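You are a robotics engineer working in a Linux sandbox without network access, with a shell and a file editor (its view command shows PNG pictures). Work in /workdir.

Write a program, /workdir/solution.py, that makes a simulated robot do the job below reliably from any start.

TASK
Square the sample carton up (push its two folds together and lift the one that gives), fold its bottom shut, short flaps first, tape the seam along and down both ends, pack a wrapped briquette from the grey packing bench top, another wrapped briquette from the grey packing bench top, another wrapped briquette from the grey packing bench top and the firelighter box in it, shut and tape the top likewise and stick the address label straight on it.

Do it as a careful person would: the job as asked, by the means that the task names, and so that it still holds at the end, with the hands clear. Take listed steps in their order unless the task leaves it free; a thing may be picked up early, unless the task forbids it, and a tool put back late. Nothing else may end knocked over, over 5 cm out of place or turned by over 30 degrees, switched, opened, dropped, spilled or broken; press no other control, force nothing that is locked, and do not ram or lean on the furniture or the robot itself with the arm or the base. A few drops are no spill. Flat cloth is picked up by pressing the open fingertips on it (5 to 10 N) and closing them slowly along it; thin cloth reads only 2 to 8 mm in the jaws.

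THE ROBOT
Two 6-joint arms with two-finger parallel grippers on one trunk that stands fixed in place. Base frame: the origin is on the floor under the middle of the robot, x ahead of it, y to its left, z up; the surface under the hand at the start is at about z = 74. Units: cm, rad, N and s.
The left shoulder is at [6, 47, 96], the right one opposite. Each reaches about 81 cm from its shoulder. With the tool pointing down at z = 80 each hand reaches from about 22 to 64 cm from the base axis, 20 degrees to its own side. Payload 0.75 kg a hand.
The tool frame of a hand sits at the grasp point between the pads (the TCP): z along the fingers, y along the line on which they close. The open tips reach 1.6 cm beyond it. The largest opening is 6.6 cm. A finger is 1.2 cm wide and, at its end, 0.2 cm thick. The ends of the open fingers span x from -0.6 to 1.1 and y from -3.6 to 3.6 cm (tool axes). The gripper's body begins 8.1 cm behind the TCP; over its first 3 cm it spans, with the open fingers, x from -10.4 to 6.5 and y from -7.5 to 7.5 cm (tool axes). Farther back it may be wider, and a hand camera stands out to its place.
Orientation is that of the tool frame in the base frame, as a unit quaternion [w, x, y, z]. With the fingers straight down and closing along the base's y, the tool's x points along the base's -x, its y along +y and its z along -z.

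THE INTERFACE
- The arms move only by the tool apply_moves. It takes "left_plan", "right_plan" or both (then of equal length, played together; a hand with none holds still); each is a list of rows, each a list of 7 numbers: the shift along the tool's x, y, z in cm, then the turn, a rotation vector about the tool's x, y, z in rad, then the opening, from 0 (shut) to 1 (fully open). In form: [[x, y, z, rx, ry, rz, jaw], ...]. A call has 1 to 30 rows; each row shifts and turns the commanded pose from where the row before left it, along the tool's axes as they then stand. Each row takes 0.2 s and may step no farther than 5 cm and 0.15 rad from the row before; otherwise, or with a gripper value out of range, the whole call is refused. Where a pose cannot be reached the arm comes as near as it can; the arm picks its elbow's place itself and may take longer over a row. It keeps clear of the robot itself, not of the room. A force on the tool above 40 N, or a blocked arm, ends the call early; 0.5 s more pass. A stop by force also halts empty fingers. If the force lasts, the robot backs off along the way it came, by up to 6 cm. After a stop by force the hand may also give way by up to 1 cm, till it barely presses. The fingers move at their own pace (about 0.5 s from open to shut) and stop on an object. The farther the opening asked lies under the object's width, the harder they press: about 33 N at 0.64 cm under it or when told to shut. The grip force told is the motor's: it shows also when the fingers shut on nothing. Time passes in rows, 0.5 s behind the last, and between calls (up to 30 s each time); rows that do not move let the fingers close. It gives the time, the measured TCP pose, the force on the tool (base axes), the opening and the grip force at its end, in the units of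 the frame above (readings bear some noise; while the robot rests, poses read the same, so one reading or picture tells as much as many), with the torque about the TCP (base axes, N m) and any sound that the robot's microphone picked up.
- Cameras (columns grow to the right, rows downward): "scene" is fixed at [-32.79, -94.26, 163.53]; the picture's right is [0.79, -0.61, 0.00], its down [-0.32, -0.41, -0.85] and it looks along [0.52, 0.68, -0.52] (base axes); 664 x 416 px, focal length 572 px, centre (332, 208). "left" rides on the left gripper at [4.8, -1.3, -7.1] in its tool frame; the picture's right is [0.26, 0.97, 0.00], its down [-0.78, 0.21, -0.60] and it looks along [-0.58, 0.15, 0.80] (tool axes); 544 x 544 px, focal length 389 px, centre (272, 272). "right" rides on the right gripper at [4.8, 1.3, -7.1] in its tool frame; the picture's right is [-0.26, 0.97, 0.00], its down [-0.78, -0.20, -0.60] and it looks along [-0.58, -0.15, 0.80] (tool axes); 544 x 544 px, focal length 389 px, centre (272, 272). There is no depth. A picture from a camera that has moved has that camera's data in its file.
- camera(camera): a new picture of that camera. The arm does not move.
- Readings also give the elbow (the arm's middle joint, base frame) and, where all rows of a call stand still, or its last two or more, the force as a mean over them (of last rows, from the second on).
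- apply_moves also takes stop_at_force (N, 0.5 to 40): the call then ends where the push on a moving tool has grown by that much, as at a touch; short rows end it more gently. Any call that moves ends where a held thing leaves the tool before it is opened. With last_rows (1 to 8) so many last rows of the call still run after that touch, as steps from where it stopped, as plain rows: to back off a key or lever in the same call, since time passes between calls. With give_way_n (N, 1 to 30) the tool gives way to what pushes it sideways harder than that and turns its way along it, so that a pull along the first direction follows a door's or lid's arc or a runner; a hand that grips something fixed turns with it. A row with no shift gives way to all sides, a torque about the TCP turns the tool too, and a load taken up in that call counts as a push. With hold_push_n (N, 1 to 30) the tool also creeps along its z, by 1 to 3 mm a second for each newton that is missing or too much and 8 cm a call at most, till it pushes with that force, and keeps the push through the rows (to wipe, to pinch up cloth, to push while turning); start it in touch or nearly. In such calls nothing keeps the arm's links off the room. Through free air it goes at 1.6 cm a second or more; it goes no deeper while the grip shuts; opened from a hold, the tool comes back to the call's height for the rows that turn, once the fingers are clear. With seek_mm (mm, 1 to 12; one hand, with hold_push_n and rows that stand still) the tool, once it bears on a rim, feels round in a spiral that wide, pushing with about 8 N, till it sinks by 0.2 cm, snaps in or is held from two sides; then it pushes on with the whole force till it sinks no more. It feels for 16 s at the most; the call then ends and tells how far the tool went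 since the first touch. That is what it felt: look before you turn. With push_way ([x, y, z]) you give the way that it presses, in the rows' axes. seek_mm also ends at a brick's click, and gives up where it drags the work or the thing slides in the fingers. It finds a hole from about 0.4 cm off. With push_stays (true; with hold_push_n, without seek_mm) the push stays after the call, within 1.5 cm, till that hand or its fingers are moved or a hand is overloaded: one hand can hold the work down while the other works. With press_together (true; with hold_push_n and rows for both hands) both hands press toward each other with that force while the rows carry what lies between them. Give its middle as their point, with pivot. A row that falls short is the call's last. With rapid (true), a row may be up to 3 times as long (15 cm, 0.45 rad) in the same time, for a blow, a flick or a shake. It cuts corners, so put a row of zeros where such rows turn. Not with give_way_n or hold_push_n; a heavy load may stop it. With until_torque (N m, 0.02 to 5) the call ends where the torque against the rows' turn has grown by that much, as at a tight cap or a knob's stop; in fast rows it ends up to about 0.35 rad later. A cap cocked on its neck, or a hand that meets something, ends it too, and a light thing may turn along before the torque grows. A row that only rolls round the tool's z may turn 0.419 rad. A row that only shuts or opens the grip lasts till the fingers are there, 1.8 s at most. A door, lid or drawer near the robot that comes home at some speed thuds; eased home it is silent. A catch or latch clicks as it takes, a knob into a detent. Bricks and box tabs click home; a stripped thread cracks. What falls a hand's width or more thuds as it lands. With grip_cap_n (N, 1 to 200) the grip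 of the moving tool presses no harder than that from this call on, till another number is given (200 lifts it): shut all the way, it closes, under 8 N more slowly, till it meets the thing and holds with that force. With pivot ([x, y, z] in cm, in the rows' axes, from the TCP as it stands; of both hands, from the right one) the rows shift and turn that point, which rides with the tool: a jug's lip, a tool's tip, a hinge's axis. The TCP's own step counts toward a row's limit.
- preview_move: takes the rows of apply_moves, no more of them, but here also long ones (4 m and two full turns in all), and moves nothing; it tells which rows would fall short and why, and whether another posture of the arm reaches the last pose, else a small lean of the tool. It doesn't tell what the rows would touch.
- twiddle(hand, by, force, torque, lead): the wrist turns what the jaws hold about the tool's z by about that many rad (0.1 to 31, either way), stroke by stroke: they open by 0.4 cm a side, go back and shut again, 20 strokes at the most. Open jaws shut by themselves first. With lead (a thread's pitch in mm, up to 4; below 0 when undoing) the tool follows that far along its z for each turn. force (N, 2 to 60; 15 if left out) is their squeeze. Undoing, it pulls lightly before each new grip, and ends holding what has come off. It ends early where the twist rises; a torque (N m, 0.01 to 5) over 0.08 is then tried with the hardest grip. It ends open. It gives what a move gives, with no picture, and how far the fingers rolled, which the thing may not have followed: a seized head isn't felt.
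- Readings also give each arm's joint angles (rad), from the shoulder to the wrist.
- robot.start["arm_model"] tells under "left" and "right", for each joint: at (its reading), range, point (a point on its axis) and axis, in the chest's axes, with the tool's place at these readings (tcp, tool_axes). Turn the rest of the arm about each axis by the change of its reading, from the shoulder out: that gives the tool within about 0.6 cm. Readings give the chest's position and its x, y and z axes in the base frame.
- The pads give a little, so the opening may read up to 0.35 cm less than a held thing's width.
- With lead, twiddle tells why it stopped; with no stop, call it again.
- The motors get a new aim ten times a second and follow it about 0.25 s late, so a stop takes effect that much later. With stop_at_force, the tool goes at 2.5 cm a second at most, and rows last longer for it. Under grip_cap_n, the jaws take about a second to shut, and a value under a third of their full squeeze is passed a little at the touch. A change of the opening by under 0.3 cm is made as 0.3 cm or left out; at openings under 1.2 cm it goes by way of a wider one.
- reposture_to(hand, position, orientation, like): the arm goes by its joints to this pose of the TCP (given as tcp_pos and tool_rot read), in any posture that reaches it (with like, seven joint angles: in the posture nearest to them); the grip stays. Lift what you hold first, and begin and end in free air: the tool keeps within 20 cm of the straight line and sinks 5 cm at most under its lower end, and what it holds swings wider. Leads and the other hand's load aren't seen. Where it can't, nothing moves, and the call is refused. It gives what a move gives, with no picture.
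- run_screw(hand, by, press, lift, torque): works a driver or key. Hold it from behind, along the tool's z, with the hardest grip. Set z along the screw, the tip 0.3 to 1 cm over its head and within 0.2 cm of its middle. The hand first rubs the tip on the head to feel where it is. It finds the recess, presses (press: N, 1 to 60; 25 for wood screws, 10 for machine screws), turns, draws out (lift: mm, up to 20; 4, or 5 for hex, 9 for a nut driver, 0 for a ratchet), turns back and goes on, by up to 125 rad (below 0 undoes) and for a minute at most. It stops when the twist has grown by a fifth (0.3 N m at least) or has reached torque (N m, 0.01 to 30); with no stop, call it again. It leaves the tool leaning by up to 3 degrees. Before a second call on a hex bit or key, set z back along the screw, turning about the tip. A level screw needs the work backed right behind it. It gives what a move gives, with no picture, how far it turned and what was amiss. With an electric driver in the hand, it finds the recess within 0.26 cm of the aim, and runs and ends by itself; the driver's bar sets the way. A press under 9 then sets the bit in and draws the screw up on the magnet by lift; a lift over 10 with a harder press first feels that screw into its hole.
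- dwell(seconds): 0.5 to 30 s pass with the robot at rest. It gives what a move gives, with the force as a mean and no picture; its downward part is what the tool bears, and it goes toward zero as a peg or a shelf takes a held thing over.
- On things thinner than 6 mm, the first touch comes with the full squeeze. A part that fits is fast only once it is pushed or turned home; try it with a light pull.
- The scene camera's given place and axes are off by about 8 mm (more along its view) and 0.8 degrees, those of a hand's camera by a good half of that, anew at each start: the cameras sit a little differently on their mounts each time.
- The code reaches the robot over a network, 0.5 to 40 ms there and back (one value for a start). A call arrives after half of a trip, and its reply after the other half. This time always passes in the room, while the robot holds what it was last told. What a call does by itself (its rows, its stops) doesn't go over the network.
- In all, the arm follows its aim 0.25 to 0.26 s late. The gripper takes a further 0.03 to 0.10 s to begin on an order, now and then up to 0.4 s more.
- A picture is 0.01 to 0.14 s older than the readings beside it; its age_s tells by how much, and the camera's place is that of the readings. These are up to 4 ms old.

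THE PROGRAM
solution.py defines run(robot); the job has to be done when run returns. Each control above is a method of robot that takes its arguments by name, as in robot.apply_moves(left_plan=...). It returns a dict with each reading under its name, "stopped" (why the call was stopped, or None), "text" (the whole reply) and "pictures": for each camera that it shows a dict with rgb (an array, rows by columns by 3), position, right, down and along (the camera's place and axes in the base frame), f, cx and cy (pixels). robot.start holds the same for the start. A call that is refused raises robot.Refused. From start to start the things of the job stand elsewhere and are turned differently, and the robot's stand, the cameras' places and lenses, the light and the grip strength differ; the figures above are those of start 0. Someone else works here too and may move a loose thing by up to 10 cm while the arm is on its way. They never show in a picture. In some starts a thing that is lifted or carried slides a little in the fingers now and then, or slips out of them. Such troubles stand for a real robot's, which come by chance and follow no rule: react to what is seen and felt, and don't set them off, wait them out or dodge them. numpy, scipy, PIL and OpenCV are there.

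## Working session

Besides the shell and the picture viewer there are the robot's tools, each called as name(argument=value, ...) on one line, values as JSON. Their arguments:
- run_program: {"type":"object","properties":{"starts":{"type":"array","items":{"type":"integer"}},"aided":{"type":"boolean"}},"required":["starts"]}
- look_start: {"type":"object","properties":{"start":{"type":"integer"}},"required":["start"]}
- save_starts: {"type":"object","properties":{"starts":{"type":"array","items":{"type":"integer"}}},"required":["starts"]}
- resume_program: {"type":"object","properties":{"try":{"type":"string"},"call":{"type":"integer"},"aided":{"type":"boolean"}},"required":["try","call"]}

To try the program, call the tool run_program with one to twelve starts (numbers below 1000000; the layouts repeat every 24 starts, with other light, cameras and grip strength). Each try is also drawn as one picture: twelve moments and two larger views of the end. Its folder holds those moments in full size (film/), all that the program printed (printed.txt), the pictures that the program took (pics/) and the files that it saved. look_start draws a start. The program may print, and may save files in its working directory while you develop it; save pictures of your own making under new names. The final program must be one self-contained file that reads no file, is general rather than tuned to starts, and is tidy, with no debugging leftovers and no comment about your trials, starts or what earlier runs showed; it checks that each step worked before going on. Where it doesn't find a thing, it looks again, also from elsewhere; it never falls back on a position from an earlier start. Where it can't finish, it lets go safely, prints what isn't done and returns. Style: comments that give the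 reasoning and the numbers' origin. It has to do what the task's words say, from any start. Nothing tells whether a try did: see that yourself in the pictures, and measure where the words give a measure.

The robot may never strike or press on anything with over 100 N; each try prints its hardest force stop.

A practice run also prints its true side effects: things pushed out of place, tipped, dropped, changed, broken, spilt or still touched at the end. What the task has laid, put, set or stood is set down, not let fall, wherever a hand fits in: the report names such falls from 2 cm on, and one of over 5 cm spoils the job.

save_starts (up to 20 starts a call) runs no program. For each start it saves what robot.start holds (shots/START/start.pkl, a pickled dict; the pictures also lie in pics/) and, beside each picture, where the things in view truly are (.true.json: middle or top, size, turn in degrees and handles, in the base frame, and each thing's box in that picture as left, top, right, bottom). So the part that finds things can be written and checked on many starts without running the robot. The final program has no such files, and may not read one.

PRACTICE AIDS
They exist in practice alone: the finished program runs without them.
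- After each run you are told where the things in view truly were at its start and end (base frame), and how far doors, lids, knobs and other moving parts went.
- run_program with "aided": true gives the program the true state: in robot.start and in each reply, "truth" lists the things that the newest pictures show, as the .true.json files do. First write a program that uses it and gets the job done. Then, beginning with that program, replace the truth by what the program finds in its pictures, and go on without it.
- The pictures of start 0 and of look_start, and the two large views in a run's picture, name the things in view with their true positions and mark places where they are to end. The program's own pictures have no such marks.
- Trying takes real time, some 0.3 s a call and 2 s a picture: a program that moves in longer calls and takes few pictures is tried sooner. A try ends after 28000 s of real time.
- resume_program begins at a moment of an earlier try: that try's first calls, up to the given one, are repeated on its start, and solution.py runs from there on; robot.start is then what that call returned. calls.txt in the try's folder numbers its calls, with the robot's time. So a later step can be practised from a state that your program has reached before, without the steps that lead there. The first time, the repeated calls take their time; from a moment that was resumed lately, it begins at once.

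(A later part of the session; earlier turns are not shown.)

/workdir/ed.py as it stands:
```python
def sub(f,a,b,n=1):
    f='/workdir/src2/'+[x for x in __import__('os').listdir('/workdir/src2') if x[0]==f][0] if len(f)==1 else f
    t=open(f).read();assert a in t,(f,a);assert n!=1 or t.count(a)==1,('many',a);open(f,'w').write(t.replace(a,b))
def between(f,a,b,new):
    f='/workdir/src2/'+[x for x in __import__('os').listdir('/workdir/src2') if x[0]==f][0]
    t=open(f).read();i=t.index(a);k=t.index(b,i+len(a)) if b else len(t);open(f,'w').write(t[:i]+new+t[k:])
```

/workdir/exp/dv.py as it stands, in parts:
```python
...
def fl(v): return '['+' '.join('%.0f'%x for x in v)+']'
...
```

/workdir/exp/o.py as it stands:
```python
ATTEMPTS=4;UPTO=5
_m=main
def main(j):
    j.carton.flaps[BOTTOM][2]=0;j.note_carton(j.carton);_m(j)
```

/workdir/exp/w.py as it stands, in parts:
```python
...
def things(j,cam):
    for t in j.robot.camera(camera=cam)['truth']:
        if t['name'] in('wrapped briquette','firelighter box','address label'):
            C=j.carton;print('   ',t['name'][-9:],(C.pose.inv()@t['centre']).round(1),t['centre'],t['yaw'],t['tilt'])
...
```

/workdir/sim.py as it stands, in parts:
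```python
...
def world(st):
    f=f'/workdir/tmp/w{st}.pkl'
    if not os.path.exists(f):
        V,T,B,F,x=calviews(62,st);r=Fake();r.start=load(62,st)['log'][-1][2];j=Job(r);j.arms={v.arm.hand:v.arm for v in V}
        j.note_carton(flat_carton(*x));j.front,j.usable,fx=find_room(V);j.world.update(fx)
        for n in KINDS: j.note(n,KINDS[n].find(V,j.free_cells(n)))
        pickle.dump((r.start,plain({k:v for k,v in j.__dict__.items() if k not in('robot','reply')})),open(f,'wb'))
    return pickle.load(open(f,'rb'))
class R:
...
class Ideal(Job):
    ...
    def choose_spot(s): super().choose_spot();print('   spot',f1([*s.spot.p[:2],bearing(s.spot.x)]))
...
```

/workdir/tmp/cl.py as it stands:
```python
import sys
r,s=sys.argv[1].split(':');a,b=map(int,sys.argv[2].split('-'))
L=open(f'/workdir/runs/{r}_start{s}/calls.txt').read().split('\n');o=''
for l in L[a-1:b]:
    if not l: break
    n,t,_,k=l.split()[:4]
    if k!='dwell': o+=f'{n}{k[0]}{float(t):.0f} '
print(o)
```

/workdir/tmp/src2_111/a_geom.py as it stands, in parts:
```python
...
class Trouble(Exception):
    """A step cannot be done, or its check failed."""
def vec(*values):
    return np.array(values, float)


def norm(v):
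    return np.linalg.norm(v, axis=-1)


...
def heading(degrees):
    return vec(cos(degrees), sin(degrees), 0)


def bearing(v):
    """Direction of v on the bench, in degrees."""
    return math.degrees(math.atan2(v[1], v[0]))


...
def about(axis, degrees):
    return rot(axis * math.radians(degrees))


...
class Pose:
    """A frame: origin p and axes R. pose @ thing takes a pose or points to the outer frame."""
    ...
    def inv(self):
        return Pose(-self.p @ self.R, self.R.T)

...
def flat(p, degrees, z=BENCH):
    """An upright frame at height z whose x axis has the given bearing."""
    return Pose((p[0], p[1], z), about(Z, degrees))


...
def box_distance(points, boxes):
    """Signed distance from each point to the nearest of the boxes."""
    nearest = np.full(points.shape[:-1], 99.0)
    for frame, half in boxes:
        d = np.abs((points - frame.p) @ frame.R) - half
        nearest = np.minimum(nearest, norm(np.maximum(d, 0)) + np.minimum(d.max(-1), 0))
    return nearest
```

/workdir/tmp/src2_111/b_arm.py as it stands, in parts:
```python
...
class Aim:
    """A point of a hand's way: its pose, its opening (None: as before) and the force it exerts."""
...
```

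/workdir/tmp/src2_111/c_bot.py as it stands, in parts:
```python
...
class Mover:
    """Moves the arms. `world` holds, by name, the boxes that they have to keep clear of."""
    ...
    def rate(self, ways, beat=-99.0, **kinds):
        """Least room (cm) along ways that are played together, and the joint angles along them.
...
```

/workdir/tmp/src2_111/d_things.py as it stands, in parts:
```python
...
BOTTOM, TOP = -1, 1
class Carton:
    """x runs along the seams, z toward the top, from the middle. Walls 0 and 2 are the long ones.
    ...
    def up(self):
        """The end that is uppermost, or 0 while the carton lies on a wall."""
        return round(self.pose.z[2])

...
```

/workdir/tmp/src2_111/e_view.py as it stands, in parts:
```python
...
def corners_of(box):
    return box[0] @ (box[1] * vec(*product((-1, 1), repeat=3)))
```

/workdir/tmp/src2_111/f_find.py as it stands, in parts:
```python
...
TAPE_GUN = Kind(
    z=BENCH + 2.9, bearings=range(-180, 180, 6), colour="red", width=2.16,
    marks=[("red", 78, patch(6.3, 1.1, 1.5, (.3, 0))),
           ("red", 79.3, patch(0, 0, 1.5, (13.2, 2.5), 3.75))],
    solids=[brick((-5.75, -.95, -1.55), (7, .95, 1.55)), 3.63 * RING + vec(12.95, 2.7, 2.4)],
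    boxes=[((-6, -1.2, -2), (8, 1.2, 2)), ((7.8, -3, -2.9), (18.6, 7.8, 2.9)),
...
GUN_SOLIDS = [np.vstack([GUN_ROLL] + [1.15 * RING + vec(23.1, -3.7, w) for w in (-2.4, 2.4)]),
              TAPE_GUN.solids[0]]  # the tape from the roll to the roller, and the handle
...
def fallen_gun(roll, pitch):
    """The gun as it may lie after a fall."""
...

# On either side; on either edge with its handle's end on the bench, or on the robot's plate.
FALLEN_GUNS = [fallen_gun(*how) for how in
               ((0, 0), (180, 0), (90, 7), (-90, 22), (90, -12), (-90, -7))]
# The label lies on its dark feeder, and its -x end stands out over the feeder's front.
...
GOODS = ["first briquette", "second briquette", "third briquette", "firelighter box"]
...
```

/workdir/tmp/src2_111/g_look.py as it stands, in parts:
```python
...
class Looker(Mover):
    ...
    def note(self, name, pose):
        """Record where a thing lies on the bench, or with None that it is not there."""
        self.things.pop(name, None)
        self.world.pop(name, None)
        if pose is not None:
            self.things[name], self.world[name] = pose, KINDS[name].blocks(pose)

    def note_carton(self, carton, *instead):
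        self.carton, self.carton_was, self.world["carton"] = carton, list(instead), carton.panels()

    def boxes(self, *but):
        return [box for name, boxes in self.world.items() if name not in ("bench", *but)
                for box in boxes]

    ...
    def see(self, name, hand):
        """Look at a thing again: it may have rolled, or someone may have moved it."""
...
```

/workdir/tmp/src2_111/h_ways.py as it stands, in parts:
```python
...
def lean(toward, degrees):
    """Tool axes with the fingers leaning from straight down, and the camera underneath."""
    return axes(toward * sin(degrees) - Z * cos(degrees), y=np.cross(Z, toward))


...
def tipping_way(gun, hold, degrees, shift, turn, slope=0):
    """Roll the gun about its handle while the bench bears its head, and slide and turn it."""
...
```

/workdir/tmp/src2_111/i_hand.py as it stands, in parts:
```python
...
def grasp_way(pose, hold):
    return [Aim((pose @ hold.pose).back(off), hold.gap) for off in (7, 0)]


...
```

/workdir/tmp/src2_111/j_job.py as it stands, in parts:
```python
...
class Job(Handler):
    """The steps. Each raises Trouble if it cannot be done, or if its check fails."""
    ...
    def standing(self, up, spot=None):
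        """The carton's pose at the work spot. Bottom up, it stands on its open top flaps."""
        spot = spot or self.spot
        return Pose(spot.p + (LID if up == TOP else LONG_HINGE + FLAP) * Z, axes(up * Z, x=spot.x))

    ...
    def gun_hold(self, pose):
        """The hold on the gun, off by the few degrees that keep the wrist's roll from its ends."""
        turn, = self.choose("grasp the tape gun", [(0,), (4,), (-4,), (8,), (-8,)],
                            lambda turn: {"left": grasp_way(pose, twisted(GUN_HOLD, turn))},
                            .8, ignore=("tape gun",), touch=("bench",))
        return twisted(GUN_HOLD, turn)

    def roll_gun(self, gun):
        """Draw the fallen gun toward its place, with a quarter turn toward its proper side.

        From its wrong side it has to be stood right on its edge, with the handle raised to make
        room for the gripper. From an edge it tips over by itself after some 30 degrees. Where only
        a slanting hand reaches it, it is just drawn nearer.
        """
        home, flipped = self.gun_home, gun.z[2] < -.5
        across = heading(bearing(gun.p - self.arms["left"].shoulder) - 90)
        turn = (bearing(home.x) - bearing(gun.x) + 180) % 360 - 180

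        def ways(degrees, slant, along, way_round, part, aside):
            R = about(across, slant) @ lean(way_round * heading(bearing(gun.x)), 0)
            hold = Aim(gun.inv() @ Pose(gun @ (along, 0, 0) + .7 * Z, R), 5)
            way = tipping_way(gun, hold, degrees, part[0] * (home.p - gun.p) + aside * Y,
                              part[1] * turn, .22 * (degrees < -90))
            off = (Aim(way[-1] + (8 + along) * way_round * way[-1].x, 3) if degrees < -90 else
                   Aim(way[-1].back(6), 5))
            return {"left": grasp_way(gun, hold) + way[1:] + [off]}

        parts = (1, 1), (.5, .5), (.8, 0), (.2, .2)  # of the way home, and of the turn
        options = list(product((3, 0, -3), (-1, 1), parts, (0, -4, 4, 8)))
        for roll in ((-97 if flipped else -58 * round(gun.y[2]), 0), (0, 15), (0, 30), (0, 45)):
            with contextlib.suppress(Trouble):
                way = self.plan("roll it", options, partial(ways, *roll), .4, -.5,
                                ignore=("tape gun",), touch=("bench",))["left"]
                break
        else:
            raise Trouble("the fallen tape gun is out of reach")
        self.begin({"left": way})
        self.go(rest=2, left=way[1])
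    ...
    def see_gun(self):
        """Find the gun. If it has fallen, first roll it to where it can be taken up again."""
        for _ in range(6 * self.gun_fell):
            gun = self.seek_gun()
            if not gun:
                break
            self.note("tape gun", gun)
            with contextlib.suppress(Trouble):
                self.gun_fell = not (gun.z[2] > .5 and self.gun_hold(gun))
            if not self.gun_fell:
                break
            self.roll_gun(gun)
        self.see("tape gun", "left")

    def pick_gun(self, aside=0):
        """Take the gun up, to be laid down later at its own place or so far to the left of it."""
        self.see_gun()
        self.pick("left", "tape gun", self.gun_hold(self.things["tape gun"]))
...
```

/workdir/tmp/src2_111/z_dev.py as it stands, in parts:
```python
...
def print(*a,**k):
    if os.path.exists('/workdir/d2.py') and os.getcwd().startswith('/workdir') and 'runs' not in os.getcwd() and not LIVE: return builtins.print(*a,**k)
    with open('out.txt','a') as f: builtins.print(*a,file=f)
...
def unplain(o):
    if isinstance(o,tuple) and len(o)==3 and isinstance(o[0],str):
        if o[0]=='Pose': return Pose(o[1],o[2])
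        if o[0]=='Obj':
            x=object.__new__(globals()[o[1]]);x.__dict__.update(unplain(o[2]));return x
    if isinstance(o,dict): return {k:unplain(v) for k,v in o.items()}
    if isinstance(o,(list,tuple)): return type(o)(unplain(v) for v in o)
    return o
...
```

```bash
cd /workdir; cat src2/g_look.py; sed -n 60,150p src2/f_find.py
```

```text
# ----------------------------------------------------------------------------------------------
# Looking for the things
# ----------------------------------------------------------------------------------------------

def camera_pose(picture):
    return Pose(picture["position"], axes(picture["along"], x=picture["right"]))


class Looker(Mover):
    """Takes the hand cameras to where they see a thing, and keeps the known world up to date."""

    def __init__(self, robot):
        super().__init__(robot)
        self.things = {}  # the poses of the loose things on the bench
        self.front = self.usable = None  # the bench's front edge, and its free part on the map
        self.carton = None
        self.carton_was = []  # what else the carton may be like, if the last move of it failed

    def shoot(self, hand):
        arm, other = self.arms[hand], OTHER[hand]
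        picture = self.robot.camera(camera=hand)["pictures"][hand]
        # The picture's own pose is newer than the last move's readings.
        read = camera_pose(picture) @ arm.mount.inv()
        q = Arm(hand).solve(read.p[None], read.R[None], self.joints(hand)[3])[0]
        return View(picture, arm, q, self.opening(hand), self.hull(other, self.joints(other)))

    def viewpoint(self, hand, at, eye, roll):
        """The open hand's pose that shows `at` above the picture's middle, clear of the fingers."""
        arm = self.arms[hand]
        sight = axes(arm.camera.z - .2 * arm.camera.y, x=X)
        R = axes(at - eye, x=unit(arm.shoulder - eye) - Z) @ about(Z, roll) @ sight.T
        return {hand: [Aim(placed(R, arm.camera.p, eye), OPEN)]}

    def look(self, hand, at, eye):
        """A picture of a place from `eye`, or from as near to that as there is room."""
        easy = vec(28, 25 * self.arms[hand].side, 114)

        def way(part, roll):
            return self.viewpoint(hand, at, eye + part * (easy - eye), roll)

        options = product((0, .15, .3, .5, .75, 1), (0, 35, -35, 70, -70))
        self.begin(way(*self.choose("look", options, way, enough=2.5)))
        self.wait(.5)
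        return self.shoot(hand)

    def overview(self, x=37):
        """Pictures of the whole bench from above."""
        return [self.look(hand, vec(x, y, BENCH), vec(x - 9, eye, 115))
                for hand, y, eye in (("left", 62, 53), ("left", 34, 35), ("left", 8, 14),
                                     ("right", 0, -7), ("right", -20, -24), ("right", -40, -41))]

    def circle(self, hand, at):
        """Pictures of a place from seven postures that differ as much as the room allows."""
        postures, chosen, views = [], [self.arms[hand].q], []
        self.park(OTHER[hand])
        for eye in self.random.uniform((19, -30, 98), (55, 60, 122), (600, 3)):
            if 27 < norm(eye - at) < 55 and unit(eye - at)[2] > .5:
                roll = self.random.uniform(-150, 150)
                room, paths = self.rate(self.viewpoint(hand, at, eye, roll), 3)
                postures += list(paths[hand]) if room > 3 else []
        for _ in range(min(7, len(postures))):
            apart = norm((np.array(postures)[:, None] - chosen) * vec(2, 2, 2, 1, 1.5, .6))
            chosen.append(postures[apart.min(1).argmax()])
        del chosen[0]
        while chosen:
            with contextlib.suppress(Trouble):  # one posture less does no harm
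                self.travel(hand, chosen.pop(norm(chosen - self.arms[hand].q).argmin()))
                self.wait(.5)
                views.append(self.shoot(hand))
        return views

    def survey(self):
        """Calibrate the arms on the flat carton, and find everything."""
        # Till more is known, keep above all that may stand on the bench and before the leaflet.
        self.world["room"] = [block(Pose(), (x, y, 0), (150, 150, z)) for x, y, z in
                              ((0, -150, 88), (56, -150, 102), (75, -150, 200), (-50, 68, 200))]
        for hand in HANDS:
            if self.arms[hand].mount is None:
                mount = self.where(hand).inv() @ camera_pose(self.robot.start["pictures"][hand])
                self.arms[hand].mount = self.arms[hand].camera = mount
        for hand in HANDS:
            self.settle(hand)
        self.park("right")
        views = self.overview(37 + self.random.uniform(-2, 2))
        for arm in self.arms.values():  # the bench makes up the bluer half of these pictures
            tones = np.hstack([view.tones()[:2, view.free > 0] for view in views
                               if view.arm is arm])
            arm.cast = np.median(tones[:, tones[0] < np.median(tones[0])], axis=1)
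        guess = find_flat_carton(views)
        for hand in HANDS[::-1]:
            views += self.circle(hand, vec(guess[0], guess[1], BENCH))
        self.note_carton(calibrate(list(self.arms.values()), views, guess))
        self.front, self.usable, fixed = find_room(views)
        self.world.update(fixed)
        for name in KINDS:
            self.note(name, KINDS[name].find(views, self.free_cells(name)))
        for name in KINDS:
            if name not in self.things:
                self.seek(name)

    def note(self, name, pose):
        """Record where a thing lies on the bench, or with None that it is not there."""
        self.things.pop(name, None)
        self.world.pop(name, None)
        if pose is not None:
            self.things[name], self.world[name] = pose, KINDS[name].blocks(pose)

    def note_carton(self, carton, *instead):
        self.carton, self.carton_was, self.world["carton"] = carton, list(instead), carton.panels()

    def boxes(self, *but):
        return [box for name, boxes in self.world.items() if name not in ("bench", *but)
                for box in boxes]

    def free_cells(self, name, distance=1.5):
        return self.usable & away_from(self.boxes(name), distance)

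    def seek(self, name):
        """Look for a thing all over the bench, then from other places."""
        for x in (40, 32):
            self.note(name, KINDS[name].find(self.overview(x), self.free_cells(name)))
            if name in self.things:
                return
        raise Trouble(f"the {name} is not to be seen")

    def see(self, name, hand):
        """Look at a thing again: it may have rolled, or someone may have moved it."""
        for height, radius in ((27, 13), (41, 24)) if name in self.things else ():
            p = self.things[name].p
            view = self.look(hand, p, p + height * Z + 8 * unit(self.arms[hand].shoulder - p))
            near = norm((MAP - p)[..., :2]) < radius
            pose = KINDS[name].find([view], self.free_cells(name) & near)
            if pose is not None:
                return self.note(name, pose)
        return self.seek(name)

    def see_carton(self):
        """Look at the carton from both ends, and from higher up if it is not as expected."""
        lid, views, guesses = self.carton.lid, [], [self.carton] + self.carton_was
        busy = [hand for hand, arm in self.arms.items() if len(arm.load) or arm.push.any()]
        higher = 12 * (self.carton.skew < 9)  # flat, it takes up more of the picture

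        def refit(guess):
            return fit_carton(views, swing_flaps(views, fit_carton(views, guess)[0]))

        for enough, *eyes in ((.7, (-28, -6, 17), (24, 11, 19)), (.5, (-26, 4, 30), (8, 14, 34))):
            views += [self.look(hand, self.carton.pose.p, lid @ eye + higher * Z)
                      for hand, eye in zip(HANDS[::-1], eyes) if hand not in busy]
            for view in views:  # the wooden bench has the colour of card
                view.leave_out_right_of(MAP[self.usable, 1].min())
            fits = [refit(guess) for guess in guesses]
            if max(share for _, share in fits) < .7:
                fits += [refit(place_carton(views, guess)) for guess in guesses]
            carton, share = max(fits, key=lambda found: found[1] + .3 * shows_tape(views, found[0]))
            if share > enough:
                self.note_carton(carton)
                return views
        if all(guess.up for guess in guesses):  # the next look also asks whether it has fallen over
            unfolded = copy.deepcopy(self.carton)
            unfolded.flaps[unfolded.up][::2] = 0
            self.carton_was += self.carton.toppled() + unfolded.toppled()
        raise Trouble("the carton is not to be made out")
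    """How well the ends of the bottom's tape are seen where this carton would have them.

    Nothing else tells which way up it stands: the outline is the same.
    """
    def seen(view):
        wall = np.sign((view.pose.p - carton.pose.p) @ carton.pose.x) * (LENGTH / 2 + BOARD)
        points = vec(*product([wall], (-1, 0, 1), (1.5 - LID, 3 - LID)))
        return np.multiply(*view.sample("orange", view.project(carton.pose @ points[None]))).mean()

    return max(map(seen, views))


def swing_flaps(views, guess):
    """Swing each upper flap to where the carton covers most card and least else in the views."""
    carton = copy.deepcopy(guess)
    # Card in bluish shade is only half as warm as in the light, and the wall behind it a quarter.
    worths = [view.free * ((view.kind("card") > .25) - 3.0 * (view.kind("pale") > .75))
              for view in views]

    def worth(i, degrees):
        carton.flaps[carton.up][i] = degrees
        solids = [corners_of(box) for box in carton.panels()]
        # A flap in full view sweeps some 300 pixels a degree; a hidden one stays as guessed.
        return (sum(each[view.covered(solids) > 0].sum() for view, each in zip(views, worths))
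                - 40 * abs(degrees - guess.flaps[carton.up][i]))

    for i in (0, 2, 1, 3, 0, 2) if carton.up else ():
        now = guess.flaps[carton.up][i]  # it may have sprung back, but has not folded by itself
        angles = [now, *np.arange(-60 if i % 2 == 0 else -12, np.clip(now, 0, 60) + 25, 6)]
        carton.flaps[carton.up][i] = max(angles, key=partial(worth, i))
    return carton


def place_carton(views, guess):
    """Shift and turn a guess, by up to 14 cm and 40 degrees, till most of it looks like card."""
    shifts = vec(*product(np.arange(-14, 15), np.arange(-14, 15), [0]))
    best = -1, guess
    for degrees in range(-40, 41, 5):
        points = guess.moved(0, degrees).points()[None] + shifts[:, None]
        seen = [view.sample("warm", view.project(points)) for view in views]
        score = sum(np.where(free, value, .8).mean(1) for value, free in seen)
        if score.max() > best[0]:
            best = score.max(), guess.moved(shifts[score.argmax()], degrees)
    return best[1]


class Kind:
    """How a kind of thing is found, and the room it takes, in its own frame at height z.

    marks: (colour, height, pattern) for the search; solids, colour: for the fit of its outline;
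    boxes: pairs of opposite corners, while it lies; spheres, width: while it is in the jaws;
    tilt: its frame's turn out of the level.
    """

    def __init__(self, z, marks, bearings, solids, colour, boxes=(), spheres=(), width=0.0,
                 tilt=Pose()):
        self.z, self.marks, self.bearings, self.tilt = z, marks, bearings, tilt
        self.solids, self.colour, self.boxes = solids, colour, boxes
        self.spheres, self.width = vec(*spheres), width

    def blocks(self, pose):
        return [block(pose, *corners) for corners in self.boxes]

    def refine(self, views, p, degrees):
        def pose(numbers):
            return flat(numbers, numbers[2], self.z) @ self.tilt

        views = sorted(views, key=lambda view: not view.sees(p) or norm(view.pose.p - p) / 999)[:4]
        numbers, share, _ = fit(views, lambda n: [pose(n) @ solid for solid in self.solids],
                                self.colour, vec(p[0], p[1], degrees), vec(1, 1, 8), (12, 8, 5, 4))
        return pose(numbers), share

    def likeliest(self, views, allowed):
        """The best match: its merit (2 at most), the place where the search had it, its pose."""
        layers = [(from_above(views, colour, z), pattern) for colour, z, pattern in self.marks]
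        matches = []
        for bearings in np.array_split(self.bearings, 2):  # the search may have it end for end
            score, p, degrees = search(layers, bearings, allowed)
            pose, share = self.refine(views, p + self.z * Z, degrees)
            matches.append((score + share * (score > .36 and share > .25), p, pose))
        return max(matches, key=lambda match: match[0])

    def find(self, views, allowed):
        for _ in range(4):
            merit, p, pose = self.likeliest(views, allowed)
            if merit > .8:
                return pose
            allowed = allowed & (norm(MAP - p) > 4)
        return None
```

```bash
cd /workdir; cat > tmp/e1.py <<'E'
from ed import *
sub('f','''# On either side; on either edge with its handle's end on the bench, or on the robot's plate.
FALLEN_GUNS = [fallen_gun(*how) for how in
               ((0, 0), (180, 0), (90, 7), (-90, 22), (90, -12), (-90, -7))]''','''# On either side; on either edge with its handle's end on the bench, or on the robot's plate; on
# its tape roll and its roller, with the handle up.
FALLEN_GUNS = [fallen_gun(*how) for how in
               ((0, 0), (180, 0), (90, 7), (-90, 22), (90, -12), (-90, -7), (-90, -53))]''')
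E
PYTHONPATH=. python3 tmp/e1.py; echo "ATTEMPTS=4" > exp/o.py; ./m; cat d2.py | head -60; cat py
cat > tmp/rg.py <<'E'
# offline test of fallen gun recovery: rg.py PART N
src=open('/workdir/sim.py').read().split("for st in sys.argv")[0];exec(src)
WS=[24,25,26,27,28,53,30,31,56,33,58,59,60,61,39,64,65,67,44,69,70,71,86,90,105]
Ideal.choose_spot=Job.choose_spot;Ideal.choose=Mover.choose
def settle_gun(g):
    # nearest stable pose
    r=math.degrees(math.atan2(g.y[2],g.z[2]))
    k=0 if abs(r)<60 else 1 if abs(r)>120 else 2 if r>0 else (6 if g.x[2]<-.6 else 3)
    K=FALLEN_GUNS[k];return flat(g.p,bearing(g.x),K.z)@K.tilt,k
part=int(sys.argv[1]);N=int(sys.argv[2]);kinds=eval(sys.argv[3])
for st in WS[part::2][:int(sys.argv[4])]:
    rng=np.random.default_rng(st)
    r=R();r.start,S=world(st);j=Ideal(r);j.__dict__.update(unplain(S));j.choose_spot();spot=j.spot;home=j.things['tape gun']
    for n in range(N):
        r=R();r.start,S=world(st);j=Ideal(r);j.__dict__.update(unplain(S));j.spot=spot;j.gun_home=home
        c=Carton(j.standing(BOTTOM),90);c.flaps[BOTTOM][:]=90;j.note_carton(c)
        for nm in GOODS:
            if norm((j.things[nm].p-spot.p)[:2])<20: j.note(nm,None)
        k=kinds[n%len(kinds)];K=FALLEN_GUNS[k]
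        while 1:
            mid=vec(rng.uniform(30,52),rng.uniform(40,66),0);yaw=rng.uniform(-180,180)
            g=flat(mid-9*heading(yaw),yaw,K.z)@K.tilt
            pts=g@np.vstack(GUN_SOLIDS)
            if box_distance(pts[None],j.boxes('tape gun')).min()>.5: break
        o=f'{st} {n} k{k} {fl([*g.p[:2],yaw])} home {fl([*home.p[:2],bearing(home.x)])}:';t=time.time();res='LOOP'
        for it in range(6):
            j.note('tape gun',g)
            try:
                if g.z[2]>.5 and j.gun_hold(g): res='ok';break
            except Trouble: pass
            try: j.roll_gun(g)
            except Trouble as e: res='NO '+str(e);break
            g,k=settle_gun(j.things['tape gun']);o+=f' k{k}{fl([*g.p[:2],bearing(g.x)])}'
        print(res,o,round(time.time()-t),flush=True)
E
(timeout 200 ./py tmp/rg.py 0 6 "[1]" 3 > tmp/o0 2>&1 & timeout 200 ./py tmp/rg.py 1 6 "[1]" 3 > tmp/o1 2>&1; wait); cat tmp/o0 tmp/o1
```

```text
import glob,pickle,sys,json
from PIL import Image,ImageDraw
for _f in sorted(glob.glob('/workdir/src2/*.py'))+['/workdir/exp/dv.py']: exec(compile(open(_f).read(),_f,'exec'))
def load(run,st='*'):
    return pickle.load(open(glob.glob(f'/workdir/runs/{int(run):03d}_start{st}')[0]+'/log.pkl','rb'))
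def sheet(ims,cols,name='a.png',scale=1.,labels=None):
    ims=[cv2.resize(np.ascontiguousarray(i),None,fx=scale,fy=scale,interpolation=cv2.INTER_AREA if scale<1 else cv2.INTER_CUBIC) for i in ims]
    h=max(i.shape[0] for i in ims);w=max(i.shape[1] for i in ims);S=np.zeros((h*-(-len(ims)//cols),w*cols,3),np.uint8)
    for k,i in enumerate(ims):
        if i.ndim==2: i=np.dstack([i]*3)
        if labels: cv2.putText(i,str(labels[k]),(3,14),0,.5,(0,255,0),1)
        S[k//cols*h:k//cols*h+i.shape[0],k%cols*w:k%cols*w+i.shape[1]]=i
    Image.fromarray(S).save('/workdir/tmp/'+name)
class Fake:
    class Refused(Exception): pass
def jobat(run,call,st='*'):
    L=load(run,st);r=Fake();r.start=[x[2] for x in L['log'] if x[0]<=call][-1]
    j=object.__new__(globals().get('Job',Mover));Mover.__init__(j,r);j.__dict__.update(unplain(L['states'][call]));return j
def mkviews(run,st,j=None,sel=None):
    L=load(run,st);V=[]
    arms=j.arms if j else unplain(L['states'][max(L['states'])])['arms']
    for p in L['pics']:
        h=p['cam']
        if h=='scene' or (sel and not sel(p)): continue
        r=p['read'];q=lambda h:np.delete(r[h+'_joint angles'],2);o=OTHER[h]
        if arms[h].camera is None: arms[h].camera=arms[h].tool(q(h),False).inv()@Pose(p['position'],axes(p['along'],x=p['right']))
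        v=View(p,arms[h],q(h),r[h+'_finger_gap'],arms[o].spheres(q(o),r[o+'_finger_gap']));v.truth=p['truth'];v.n=p['n'];v.pic=p;V.append(v)
    return V
def masked(v):
    im=v.rgb.copy();im[cv2.morphologyEx(v.free,cv2.MORPH_GRADIENT,np.ones((3,3)))>0]=(0,255,0);return np.clip(im,0,255).astype(np.uint8)
def prep(V):
    arms=[[v.arm for v in V if v.arm.hand==h][0] for h in HANDS]
    for a in arms:
        a.mount=a.camera;T=np.hstack([v.tones()[:2,v.free>0][:,::50] for v in V[:6] if v.arm is a]);a.cast=np.median(T[:,T[0]<np.median(T[0])],1)
    return arms
def truths(V):
    T={};B={}
    for v in V:
        for t in v.truth or []:
            if t['name']=='wrapped briquette': B[tuple(t['centre'])]=t
            else: T[t['name'].replace('sample carton ','')]=t
    return T,list(B.values())
def draw(v,solids,im=None,col=(255,0,255)):
    im=masked(v) if im is None else im
    for s in solids: cv2.polylines(im,[cv2.convexHull(np.int32((v.project(s)*8).round()))],True,col,1,cv2.LINE_AA,3)
    return im
def calviews(run,st):
    import os
    f=f'/workdir/tmp/cv{run}_{st}.pkl';V=mkviews(run,st);arms=prep(V)
    for v in V:
        T=Pose(v.pic['position'],axes(v.pic['along'],x=v.pic['right']))@v.arm.mount.inv();v.q=v.arm.solve(T.p[None],T.R[None],v.q[3])[0];v.place()
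    if os.path.exists(f):
        A,x=pickle.load(open(f,'rb'))
        for a,b in zip(arms,unplain(A)): a.__dict__.update(b.__dict__)
        for v in V: v.place();v.mask()
    else:
        x=calibrate(arms,V,find_flat_carton(V[:6]))[0];pickle.dump((plain(arms),x),open(f,'wb'))
    T,B=truths(V);C=truecarton(T);F=flat(x[:2],x[2],0)@flat(C.pose.p,bearing(C.pose.x),0).inv()
    return V,T,B,F,x[:3]
def ortho(V,frame,a,b,res=.1):
#!/bin/bash
PYTHONPATH=/workdir:$PYTHONPATH OMP_NUM_THREADS=1 OPENBLAS_NUM_THREADS=1 exec python3 "$@"
ok 24 0 k1 [29 46 27] home [38 66 24]: k2[39 66 24] k0[38 63 24] 0
ok 24 1 k1 [33 51 25] home [38 66 24]: k2[38 66 24] k0[39 63 24] 0
ok 24 2 k1 [49 33 87] home [38 66 24]: k2[38 67 24] k0[38 62 24] 0
ok 24 3 k1 [40 63 -32] home [38 66 24]: k2[38 66 24] k0[38 63 24] 0
ok 24 4 k1 [54 32 109] home [38 66 24]: k2[39 66 24] k0[39 63 24] 0
ok 24 5 k1 [33 65 -46] home [38 66 24]: k2[39 66 24] k0[39 63 24] 0
ok 26 0 k1 [49 50 -156] home [36 49 30]: k2[39 57 -156] k0[37 59 -156] 0
ok 26 1 k1 [37 58 17] home [36 49 30]: k2[37 47 17] k0[37 45 30] 1
LOOP 26 2 k1 [35 41 20] home [36 49 30]: k1[37 49 30] k1[36 49 30] k1[36 49 30] k1[36 49 30] k1[36 49 30] k1[36 49 30] 2
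LOOP 26 3 k1 [29 61 -57] home [36 49 30]: k1[37 49 30] k1[36 49 30] k1[36 49 30] k1[36 49 30] k1[36 49 30] k1[36 49 30] 2
ok 26 4 k1 [54 62 -107] home [36 49 30]: k1[45 56 -39] k2[41 48 -4] k0[36 45 30] 1
ok 26 5 k1 [41 47 125] home [36 49 30]: k2[37 57 125] k0[37 45 30] 1
LOOP 28 0 k1 [51 40 115] home [26 48 12]: k1[38 44 63] k1[28 48 63] k1[26 49 12] k1[26 48 12] k1[26 48 12] k1[26 48 12] 2
LOOP 28 1 k1 [29 44 7] home [26 48 12]: k1[26 49 12] k1[26 48 12] k1[26 48 12] k1[26 48 12] k1[26 48 12] k1[26 48 12] 3
ok 28 2 k1 [49 48 -126] home [26 48 12]: k2[30 52 -126] k0[28 50 -57] 0
LOOP 28 3 k1 [30 40 37] home [26 48 12]: k1[26 48 12] k1[26 48 12] k1[26 48 12] k1[26 48 12] k1[26 48 12] k1[26 48 12] 3
LOOP 28 4 k1 [29 45 -9] home [26 48 12]: k1[25 48 12] k1[26 48 12] k1[26 48 12] k1[26 48 12] k1[26 48 12] k1[26 48 12] 3
LOOP 28 5 k1 [59 51 160] home [26 48 12]: k1[26 49 12] k1[26 48 12] k1[25 48 12] k1[26 48 12] k1[26 48 12] k1[26 48 12] 3
ok 25 0 k1 [58 67 -136] home [38 49 30]: k1[48 58 -53] k1[43 61 -12] k2[39 47 -12] k0[38 45 30] 1
ok 25 1 k1 [43 55 150] home [38 49 30]: k2[42 54 126] k0[41 61 107] 1
ok 25 2 k1 [43 68 -127] home [38 49 30]: k1[38 49 30] k2[38 53 30] k0[39 45 30] 1
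ok 25 3 k1 [44 47 104] home [38 49 30]: k1[41 48 67] k2[38 53 30] k0[38 45 30] 1
ok 25 4 k1 [30 57 -45] home [38 49 30]: k2[34 49 -7] k0[39 45 30] 1
ok 25 5 k1 [25 54 21] home [38 49 30]: k1[38 49 30] k2[39 53 30] k0[38 45 30] 1
ok 27 0 k1 [52 54 -136] home [30 49 12]: k2[34 54 -136] k0[30 45 12] 0
ok 27 1 k1 [54 59 -115] home [30 49 12]: k1[42 54 -51] k2[32 46 -51] k0[30 45 12] 1
LOOP 27 2 k1 [42 45 53] home [30 49 12]: k1[36 43 32] k1[33 42 22] k1[31 41 17] k1[31 41 15] k1[30 49 12] k1[30 49 12] 2
ok 27 3 k1 [54 61 -140] home [30 49 12]: k2[35 51 -140] k0[30 45 12] 0
ok 27 4 k1 [47 44 144] home [30 49 12]: k2[33 56 144] k0[30 45 12] 4
LOOP 27 5 k1 [30 61 -74] home [30 49 12]: k1[30 49 12] k1[30 49 12] k1[30 49 12] k1[30 49 12] k1[30 49 12] k1[30 49 12] 2
NO the fallen tape gun is out of reach 53 0 k1 [26 67 -61] home [36 49 24]: 1
ok 53 1 k1 [57 58 179] home [36 49 24]: k2[41 59 179] k0[36 45 24] 0
ok 53 2 k1 [44 56 -72] home [36 49 24]: k1[40 56 -24] k2[37 46 -24] k0[36 45 24] 1
ok 53 3 k1 [47 65 -114] home [36 49 24]: k1[42 57 -45] k1[39 61 -11] k2[37 47 -11] k0[36 45 24] 1
ok 53 4 k1 [25 67 -45] home [36 49 24]: k1[31 66 -11] k1[35 60 -11] k2[36 47 -11] k0[36 45 24] 1
NO the fallen tape gun is out of reach 53 5 k1 [28 32 68] home [36 49 24]: 1
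```

```bash
cd /workdir; cat > tmp/rg2.py <<'E'
src=open('/workdir/sim.py').read().split("for st in sys.argv")[0];exec(src)
Ideal.choose_spot=Job.choose_spot;Ideal.choose=Mover.choose
for st in map(int,sys.argv[1:]):
    r=R();r.start,S=world(st);j=Ideal(r);j.__dict__.update(unplain(S));j.choose_spot();spot=j.spot;home=j.things['tape gun']
    c=Carton(j.standing(BOTTOM),90);c.flaps[BOTTOM][:]=90;j.note_carton(c)
    print(st,'spot',fl([*spot.p[:2],bearing(spot.x)]),'home',fl([*home.p[:2],bearing(home.x)]),{n:fl(p.p[:2]) for n,p in j.things.items()},{n:[(fl(corners_of(b).min(0)),fl(corners_of(b).max(0))) for b in bs] for n,bs in j.world.items() if n not in j.things and n not in('robot','carton','bench')})
    for yaw in range(-90,181,30):
        o=f'{yaw:4d} '
        for x in (26,32,38,44):
            for y in (40,45,50,55,60,65):
                K=FALLEN_GUNS[1];gun=flat((x,y),yaw,K.z)@K.tilt;best=-9
                if box_distance((gun@np.vstack(GUN_SOLIDS))[None],j.boxes('tape gun')).min()<0.5: o+='#';continue
                for along in (3,0,-3):
                    for wr in(-1,1):
                        hold=Aim(gun.inv()@Pose(gun@(along,0,0)+.7*Z,lean(wr*heading(yaw),0)),5)
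                        way=tipping_way(gun,hold,-97,0*X,0,.22)
                        w={"left":grasp_way(gun,hold)+way[1:]+[Aim(way[-1]+(8+along)*wr*way[-1].x,3)]}
                        best=max(best,j.rate(w,-.5,ignore=("tape gun",),touch=("bench",))[0])
                o+='O' if best>.4 else 'o' if best>-.5 else '.'
            o+='  '
        print(o)
E
(./py tmp/rg2.py 28 56 > tmp/o0 2>&1 & ./py tmp/rg2.py 26 64 > tmp/o1 2>&1; wait); cat tmp/o0 tmp/o1
```

```text
28 spot [37 20 66] home [26 48 12] {'tape gun': '[26 48]', 'label': '[44 -10]', 'firelighter box': '[52 -23]', 'first briquette': '[30 -28]', 'second briquette': '[28 -36]', 'third briquette': '[30 -14]'} {'leaflet': [('[54 1 66]', '[89 48 101]')], 'room': [('[0 -150 0]', '[150 -51 90]'), ('[-50 69 0]', '[150 150 250]'), ('[77 -150 0]', '[150 150 250]')]}
 -90 ######  ##.#.#  ####.#  ###..#  
 -60 ###..#  ###..#  ##...#  ######  
 -30 ##...#  ###..#  ####.#  ####.#  
   0 #....#  #o...#  ###..#  ###..#  
  30 ...###  ...###  #..###  ##.###  
  60 ..####  ..####  ..####  ..####  
  90 .#####  .#####  .#####  .#####  
 120 ######  ######  ..####  ..####  
 150 ######  ######  ######  ...###  
 180 ######  ######  ######  ....O#  
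56 spot [37 20 66] home [28 46 18] {'tape gun': '[28 46]', 'label': '[43 -9]', 'firelighter box': '[39 -23]', 'first briquette': '[33 -31]', 'second briquette': '[30 -14]', 'third briquette': '[27 -3]'} {'room': [('[0 -150 0]', '[150 -46 90]'), ('[-50 74 0]', '[150 150 250]'), ('[77 -150 0]', '[150 150 250]')], 'leaflet': [('[61 2 66]', '[92 48 101]')]}
 -90 ######  ##.#..  ####..  ###...  
 -60 ###...  ###...  ##....  ##....  
 -30 ##....  ##....  #O##..  ####..  
   0 #.....  OOo...  #Oo...  ###...  
  30 ....##  ....##  ....##  ##O.##  
  60 ...###  ...###  ...###  ...###  
  90 ..####  ..####  ..####  ..####  
 120 ######  ##.###  ...###  ...###  
 150 ######  ######  ######  ....##  
 180 ######  ######  ######  ...OOO  
26 spot [37 20 66] home [36 49 30] {'tape gun': '[36 49]', 'label': '[44 -13]', 'firelighter box': '[48 -28]', 'first briquette': '[34 -30]', 'second briquette': '[28 -14]', 'third briquette': '[26 -6]'} {'leaflet': [('[59 -9 66]', '[90 37 101]')], 'room': [('[0 -150 0]', '[150 -46 90]'), ('[-50 74 0]', '[150 150 250]'), ('[77 -150 0]', '[150 150 250]')]}
 -90 ######  ##.#..  ####..  ###...  
 -60 ###...  ###...  ##....  ##....  
 -30 ##....  ##....  #O....  ##....  
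   0 #.....  OO....  OO....  #O....  
  30 ....##  ....##  ....##  OOO.##  
  60 ...###  ...###  ...###  ...###  
  90 ..####  ..####  ..####  ..####  
 120 ######  ##.###  ...###  ...###  
 150 ######  ######  ######  ....##  
 180 ######  ######  ######  ...OO#  
64 spot [35 22 72] home [33 57 8] {'tape gun': '[33 57]', 'label': '[49 -2]', 'firelighter box': '[51 -24]', 'first briquette': '[29 -19]', 'second briquette': '[32 -7]', 'third briquette': '[28 1]'} {'room': [('[0 -150 0]', '[150 -42 90]'), ('[-50 78 0]', '[150 150 250]'), ('[77 -150 0]', '[150 150 250]')], 'leaflet': [('[61 -1 66]', '[91 43 101]')]}
 -90 ######  #.##..  ####..  ###...  
 -60 ###...  ###...  ###...  ##....  
 -30 ##....  ##O...  ###...  ###...  
   0 #.....  oOO...  #OO...  ##O...  
  30 .....#  .....#  ...o.#  #OOO.#  
  60 ...###  ...###  ...###  ...###  
  90 ...###  #..###  ...###  ...###  
 120 ###.##  ##..##  ....##  ....##  
 150 ####.#  ####o#  ####o#  ....O#  
 180 ######  ######  ######  ...OOO  
```

```bash
cd /workdir; grep -n "def box_distance" -A10 src2/a_geom.py; grep -n "def flat" -A4 src2/a_geom.py; sed -n 1,60p src2/j_job.py; cat > tmp/e1.py <<'E'
from ed import *
sub('j','''        room for the gripper. From an edge it tips over by itself after some 30 degrees. Where only
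        a slanting hand reaches it, it is just drawn nearer.
        """
        home, flipped = self.gun_home, gun.z[2] < -.5
        across = heading(bearing(gun.p - self.arms["left"].shoulder) - 90)
        turn = (bearing(home.x) - bearing(gun.x) + 180) % 360 - 180

        def ways(degrees, slant, along, way_round, part, aside):
            R = about(across, slant) @ lean(way_round * heading(bearing(gun.x)), 0)
            hold = Aim(gun.inv() @ Pose(gun @ (along, 0, 0) + .7 * Z, R), 5)
            way = tipping_way(gun, hold, degrees, part[0] * (home.p - gun.p) + aside * Y,
                              part[1] * turn, .22 * (degrees < -90))
''','''        room for the gripper; the wrist manages that only with the gun pointing ahead, just before
        the shoulder. From an edge it tips over by itself after some 30 degrees. Where only a
        slanting hand reaches it, it is just drawn nearer.
        """
        flipped, raised = gun.z[2] < -.5, max(0, -np.degrees(np.arcsin(gun.x[2])) - 20)
        across = heading(bearing(gun.p - self.arms["left"].shoulder) - 90)

        def ways(degrees, slant, along, way_round, part, goal):
            R = about(across, slant) @ lean(way_round * heading(bearing(gun.x)), -way_round * raised)
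            hold = Aim(gun.inv() @ Pose(gun @ (along, 0, 0) + .7 * Z, R), 5)
            turn = (bearing(goal.x) - bearing(gun.x) + 180) % 360 - 180
            way = tipping_way(gun, hold, degrees, part[0] * (goal.p - gun.p), part[1] * turn,
                              .22 * (degrees < -90))
''')
sub('j','''        options = list(product((3, 0, -3), (-1, 1), parts, (0, -4, 4, 8)))
''','''        homes = [self.gun_home + aside * Y for aside in (0, -4, 4, 8)]
        ahead = [flat(p, degrees, TAPE_GUN.z)
                 for degrees, *p in product((0, -15, 15), (38, 34, 30, 42), (46, 43, 49, 40))]
        spine, boxes = np.outer(range(-5, 23, 3), X), self.boxes("tape gun")
        ahead = [goal for goal in ahead if box_distance(goal @ spine, boxes).min() > 3.5]
        options = [*product((3, 0, -3), (-1, 1), parts, homes),
                   *product((3, 0, -3), (-1, 1), parts[:1], ahead)]
''')
sub('j','''            self.roll_gun(gun)
        self.see("tape gun", "left")
''','''            self.roll_gun(gun)
        else:
            if self.gun_fell:
                raise Trouble("the fallen tape gun does not come to lie on its proper side")
        self.see("tape gun", "left")
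''')
E
PYTHONPATH=. python3 tmp/e1.py
(timeout 280 ./py tmp/rg.py 0 8 "[1]" 12 > tmp/o0 2>&1 & timeout 280 ./py tmp/rg.py 1 8 "[1]" 12 > tmp/o1 2>&1; wait); cat tmp/o0 tmp/o1 | grep -c ^ok;  cat tmp/o0 tmp/o1 | grep -v ^ok
```

```text
137:def box_distance(points, boxes):
138-    """Signed distance from each point to the nearest of the boxes."""
139-    nearest = np.full(points.shape[:-1], 99.0)
140-    for frame, half in boxes:
141-        d = np.abs((points - frame.p) @ frame.R) - half
142-        nearest = np.minimum(nearest, norm(np.maximum(d, 0)) + np.minimum(d.max(-1), 0))
143-    return nearest
121:def flat(p, degrees, z=BENCH):
122-    """An upright frame at height z whose x axis has the given bearing."""
123-    return Pose((p[0], p[1], z), about(Z, degrees))
124-
125-


# ----------------------------------------------------------------------------------------------
# The job, step by step. Each step begins from what is seen, so that it can be tried again.
# ----------------------------------------------------------------------------------------------

def apart(a, b):
    """How far two poses of the carton are apart: the shift plus the swing of its ends."""
    return norm((a.p - b.p)[:2]) + 15 * norm(a.x - b.x)


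def turns(start, goal):
    return norm(goal.x - start.x) > .05


def sliding(start, goal, count=9):
    """Poses along the carton's straight way over the bench."""
    turn = bearing(goal.x) - bearing(start.x)
    return [Pose(start.p + t * (goal.p - start.p), about(Z, t * turn) @ start.R)
            for t in np.linspace(0, 1, count)]


ATTEMPTS = 5
SQUARING_LEANS = [(12,), (20,), (28,), (40,)]  # the flatter, the farther the right hand reaches


class Job(Handler):
    """The steps. Each raises Trouble if it cannot be done, or if its check fails."""

    def __init__(self, robot):
        super().__init__(robot)
        self.squaring_place = None
        self.spot = None  # where the carton stands to be folded, taped and packed
        self.gun_home = None
        self.packed = []
        self.label_taken = False
        self.laying = None  # while a hand has the label: that hand, and its two ways

    # -- making room

    def standing(self, up, spot=None):
        """The carton's pose at the work spot. Bottom up, it stands on its open top flaps."""
        spot = spot or self.spot
        return Pose(spot.p + (LID if up == TOP else LONG_HINGE + FLAP) * Z, axes(up * Z, x=spot.x))

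    def choose_spot(self):
        """The work spot. At its best the seam points at the right shoulder, since that arm is stiff
        only lengthwise."""
        best, fixed = flat((37, 19), 63), self.boxes("carton", "robot", *GOODS)
        swing = vec(*product(range(-12, 13, 2), range(-14, 15, 2), (3, 7)))

        def worth(spot):
            plate = (spot @ (-28, 4.5, 0))[0] - PLATE  # where the gun's roll comes at the near end
            reach = [most - norm((spot.p - self.arms[hand].shoulder)[:2])  # for folding the flaps
                     for hand, most in zip(HANDS, (44.5, 78.5))]
            room = min(plate, *reach, box_distance(spot @ swing, fixed).min(), 3)
            return room - .02 * apart(spot, best)

        self.spot = max((flat((x, y), degrees) for x in range(max(34, int(self.front) + 10), 42)
                         for y in range(10, 29) for degrees in range(63, 73, 3)), key=worth)
188
NO the fallen tape gun is out of reach 70 2 k1 [36 31 102] home [26 58 10]: 3
NO the fallen tape gun is out of reach 53 5 k1 [28 32 68] home [36 49 24]: 5
NO the fallen tape gun is out of reach 33 0 k1 [47 50 147] home [26 64 -6]: k2[34 43 0] 4
NO the fallen tape gun is out of reach 33 6 k1 [39 38 110] home [26 64 -6]: 3
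```

```bash
cd /workdir; (timeout 200 ./py tmp/rg.py 0 8 "[6,3,2,0]" 12 > tmp/o0 2>&1 & timeout 200 ./py tmp/rg.py 1 8 "[6,3,2,0]" 12 > tmp/o1 2>&1; wait); cat tmp/o0 tmp/o1 | grep -c ^ok;  cat tmp/o0 tmp/o1 | grep -v ^ok; cat tmp/o0 tmp/o1 | grep ' k6 ' | head -8; cat exp/o.py; cat src2/z_dev.py; python3 tmp/cl.py 111:232 200-330
```

```text
188
NO the fallen tape gun is out of reach 70 2 k2 [36 31 102] home [26 58 10]: 3
NO the fallen tape gun is out of reach 53 6 k2 [28 32 68] home [36 49 24]: 6
NO the fallen tape gun is out of reach 33 6 k2 [39 38 110] home [26 64 -6]: 3
NO the fallen tape gun is out of reach 90 3 k0 [48 65 -165] home [27 43 10]: 4
ok 24 0 k6 [29 46 27] home [38 66 24]: k0[38 67 24] 0
ok 24 4 k6 [54 32 109] home [38 66 24]: k0[38 67 24] 0
ok 26 0 k6 [49 50 -156] home [36 49 30]: k0[36 57 30] 0
ok 26 4 k6 [54 62 -107] home [36 49 30]: k0[36 57 30] 0
ok 28 0 k6 [26 49 -61] home [26 48 12]: k0[26 53 12] 1
ok 28 4 k6 [23 60 -8] home [26 48 12]: k0[26 57 12] 1
ok 30 0 k6 [43 56 -147] home [32 40 18]: k0[30 49 15] 2
ok 30 4 k6 [52 41 168] home [32 40 18]: k0[36 37 168] 0
ATTEMPTS=4


# ---- development hooks (never part of the final file)
import pickle, time, copy, itertools, functools
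np.set_printoptions(precision=2, suppress=True, linewidth=170)
import builtins,os
def print(*a,**k):
    if os.path.exists('/workdir/d2.py') and os.getcwd().startswith('/workdir') and 'runs' not in os.getcwd() and not LIVE: return builtins.print(*a,**k)
    with open('out.txt','a') as f: builtins.print(*a,file=f)
LIVE=[];Arm.steepest=90;Arm.haven=None
def plain(o):
    if isinstance(o,Pose): return ('Pose',o.p,o.R)
    if type(o).__name__ in globals() and hasattr(o,'__dict__') and type(o).__module__==Pose.__module__: return ('Obj',type(o).__name__,plain(o.__dict__))
    if isinstance(o,dict): return {k:plain(v) for k,v in o.items()}
    if isinstance(o,(list,tuple)): return type(o)(plain(v) for v in o)
    return copy.deepcopy(o)
def unplain(o):
    if isinstance(o,tuple) and len(o)==3 and isinstance(o[0],str):
        if o[0]=='Pose': return Pose(o[1],o[2])
        if o[0]=='Obj':
            x=object.__new__(globals()[o[1]]);x.__dict__.update(unplain(o[2]));return x
    if isinstance(o,dict): return {k:unplain(v) for k,v in o.items()}
    if isinstance(o,(list,tuple)): return type(o)(unplain(v) for v in o)
    return o
class Spy:
    def __init__(s,robot):
        s._r=robot;s.start=robot.start;s.Refused=robot.Refused;s.n=0;s.log=[];s.pics=[];s.states={};s.job=None;s.truth={};s.verbose=True
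        s.take(robot.start)
    def take(s,r):
        s.fresh={}
        for t in r.get('truth') or []: s.fresh.setdefault(t['name'].replace('sample carton ',''),t)
        s.truth.update(s.fresh)
    def __getattr__(s,name):
        def call(**kw):
            r=getattr(s._r,name)(**kw);s.n+=1;j=s.job
            s.states[s.n]=plain({k:v for k,v in j.__dict__.items() if k not in("roll_gun",'robot','reply','views','shots')})
            if name=='camera':
                pic=dict(r['pictures'][kw['camera']]);s.take(r)
                pic.update(cam=kw['camera'],n=s.n,truth=r.get('truth'),read={k:v for k,v in j.reply.items() if k not in('pictures','truth','text','arm_model')});s.pics.append(pic)
            else:
                s.log.append((s.n,name,{k:v for k,v in r.items() if k not in('pictures','truth','text')}))
                extra={k:v for k,v in r.items() if not k.startswith(('left_','right_','chest')) and k not in('t','text','truth','pictures','stopped') and 'allow' not in k and 'stop' not in k}
                for h in HANDS:
                    if h+'_plan' in kw and (s.verbose or r['stopped'] or extra):
                        a=j.arms[h];m=a.tool(np.delete(r[h+'_joint angles'],2));c=a.tool()
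                        print(f'#{s.n} {h[0]}',c.p.round(1),'d',(m.p-c.p).round(1),'r%.1f'%np.degrees(norm(rotvec(m.R.T@c.R))),'F',np.round(r[h+'_ft_force']),'g',r[h+'_finger_gap'],(r['stopped'] or '')[:90],extra or '')
                if name=='reposture_to' and s.n>2: print(f'#{s.n} reposture',kw['hand'],np.array(j.reply[kw['hand']+'_joint angles'])-kw['like'])
            return r
        return call
def angles(j,*cams):
    s=j.robot;T={}
    for c in cams: s.camera(camera=c);T.update(s.fresh)
    if not cams: T=s.fresh
    s.last=T
    d={''.join(w[0] for w in k.split()[:2]):t['now'] for k,t in T.items() if 'now' in t}
    w=d.pop('bw',None);w=None if w is None else round(180-w,1);w=d.pop('lw',w);w=d.pop('rw',w)
    print('   #%d wall'%s.n,w,' '.join(f'{k}={v:.0f}' for k,v in sorted(d.items(),key=lambda kv:kv[0][::-1])),*[(t.get('centre',t.get('top')),t.get('yaw'),t.get('tilt')) for k,t in T.items() if k in('sample carton',)])
STATE=None
def run(robot):
    LIVE.append(1);spy=Spy(robot);j=spy.job=globals().get('Job',Mover)(spy)
    try:
        if STATE:
            spy.n=STATE[0];j.__dict__.update(unplain(STATE[1]))
            if 'left_tcp_pos' not in j.reply: j.reply=spy.dwell(seconds=.5)
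        main(j)
    except BaseException:
        import traceback;print(traceback.format_exc());raise
    finally: pickle.dump(dict(log=spy.log,pics=spy.pics,states=spy.states),open('log.pkl','wb'))
def usecal(j,st=18):
    C={18:(([.12,.1,-.3,.07,.72,2.3],[.14,.03,-.18]),([.39,.06,.18,-1.08,-.07,1.4],[.13,-.1,-.18]))}[st]
    for h,c in zip(HANDS,C): j.arms[h].offset=np.radians(c[0]);j.arms[h].shift=vec(*c[1])
200a440 201a441 202a442 203a442 204a443 205a444 206a445 207a446 208a447 209a448 210a449 212a477 213a478 214a482 216c483 217a488 219c489 220a491 222c492 223a493 225c494 226a498 228c499 229a505 231c506 232a508 233a509 234a516 235a518 236a525 237a526 238a527 239a529 241c530 242a532 243a536 244a538 245a544 246a548 247a554 248a558 249a559 250a560 251a562 252a563 253a564 254a565 255a566 256a567 257a568 258a570 259r571 260r572 261a573 262a574 263a576 265c577 266a584 267a585 269c586 270a589 272c590 273a592 275c593 276a598 278c599 279a602 281c603 282a610 284c611 285a613 287c614 288a619 290c620 291a622 293c623 294a629 295a633 297c634 298a637 300c638 301a643 303c644 304a647 306c648 307a651 309c652 310a654 312c655 313a658 315c658 316a661 317a664 319c665 320a667 322c668 323a670 325c671 326a674 328c675 329a678 
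```

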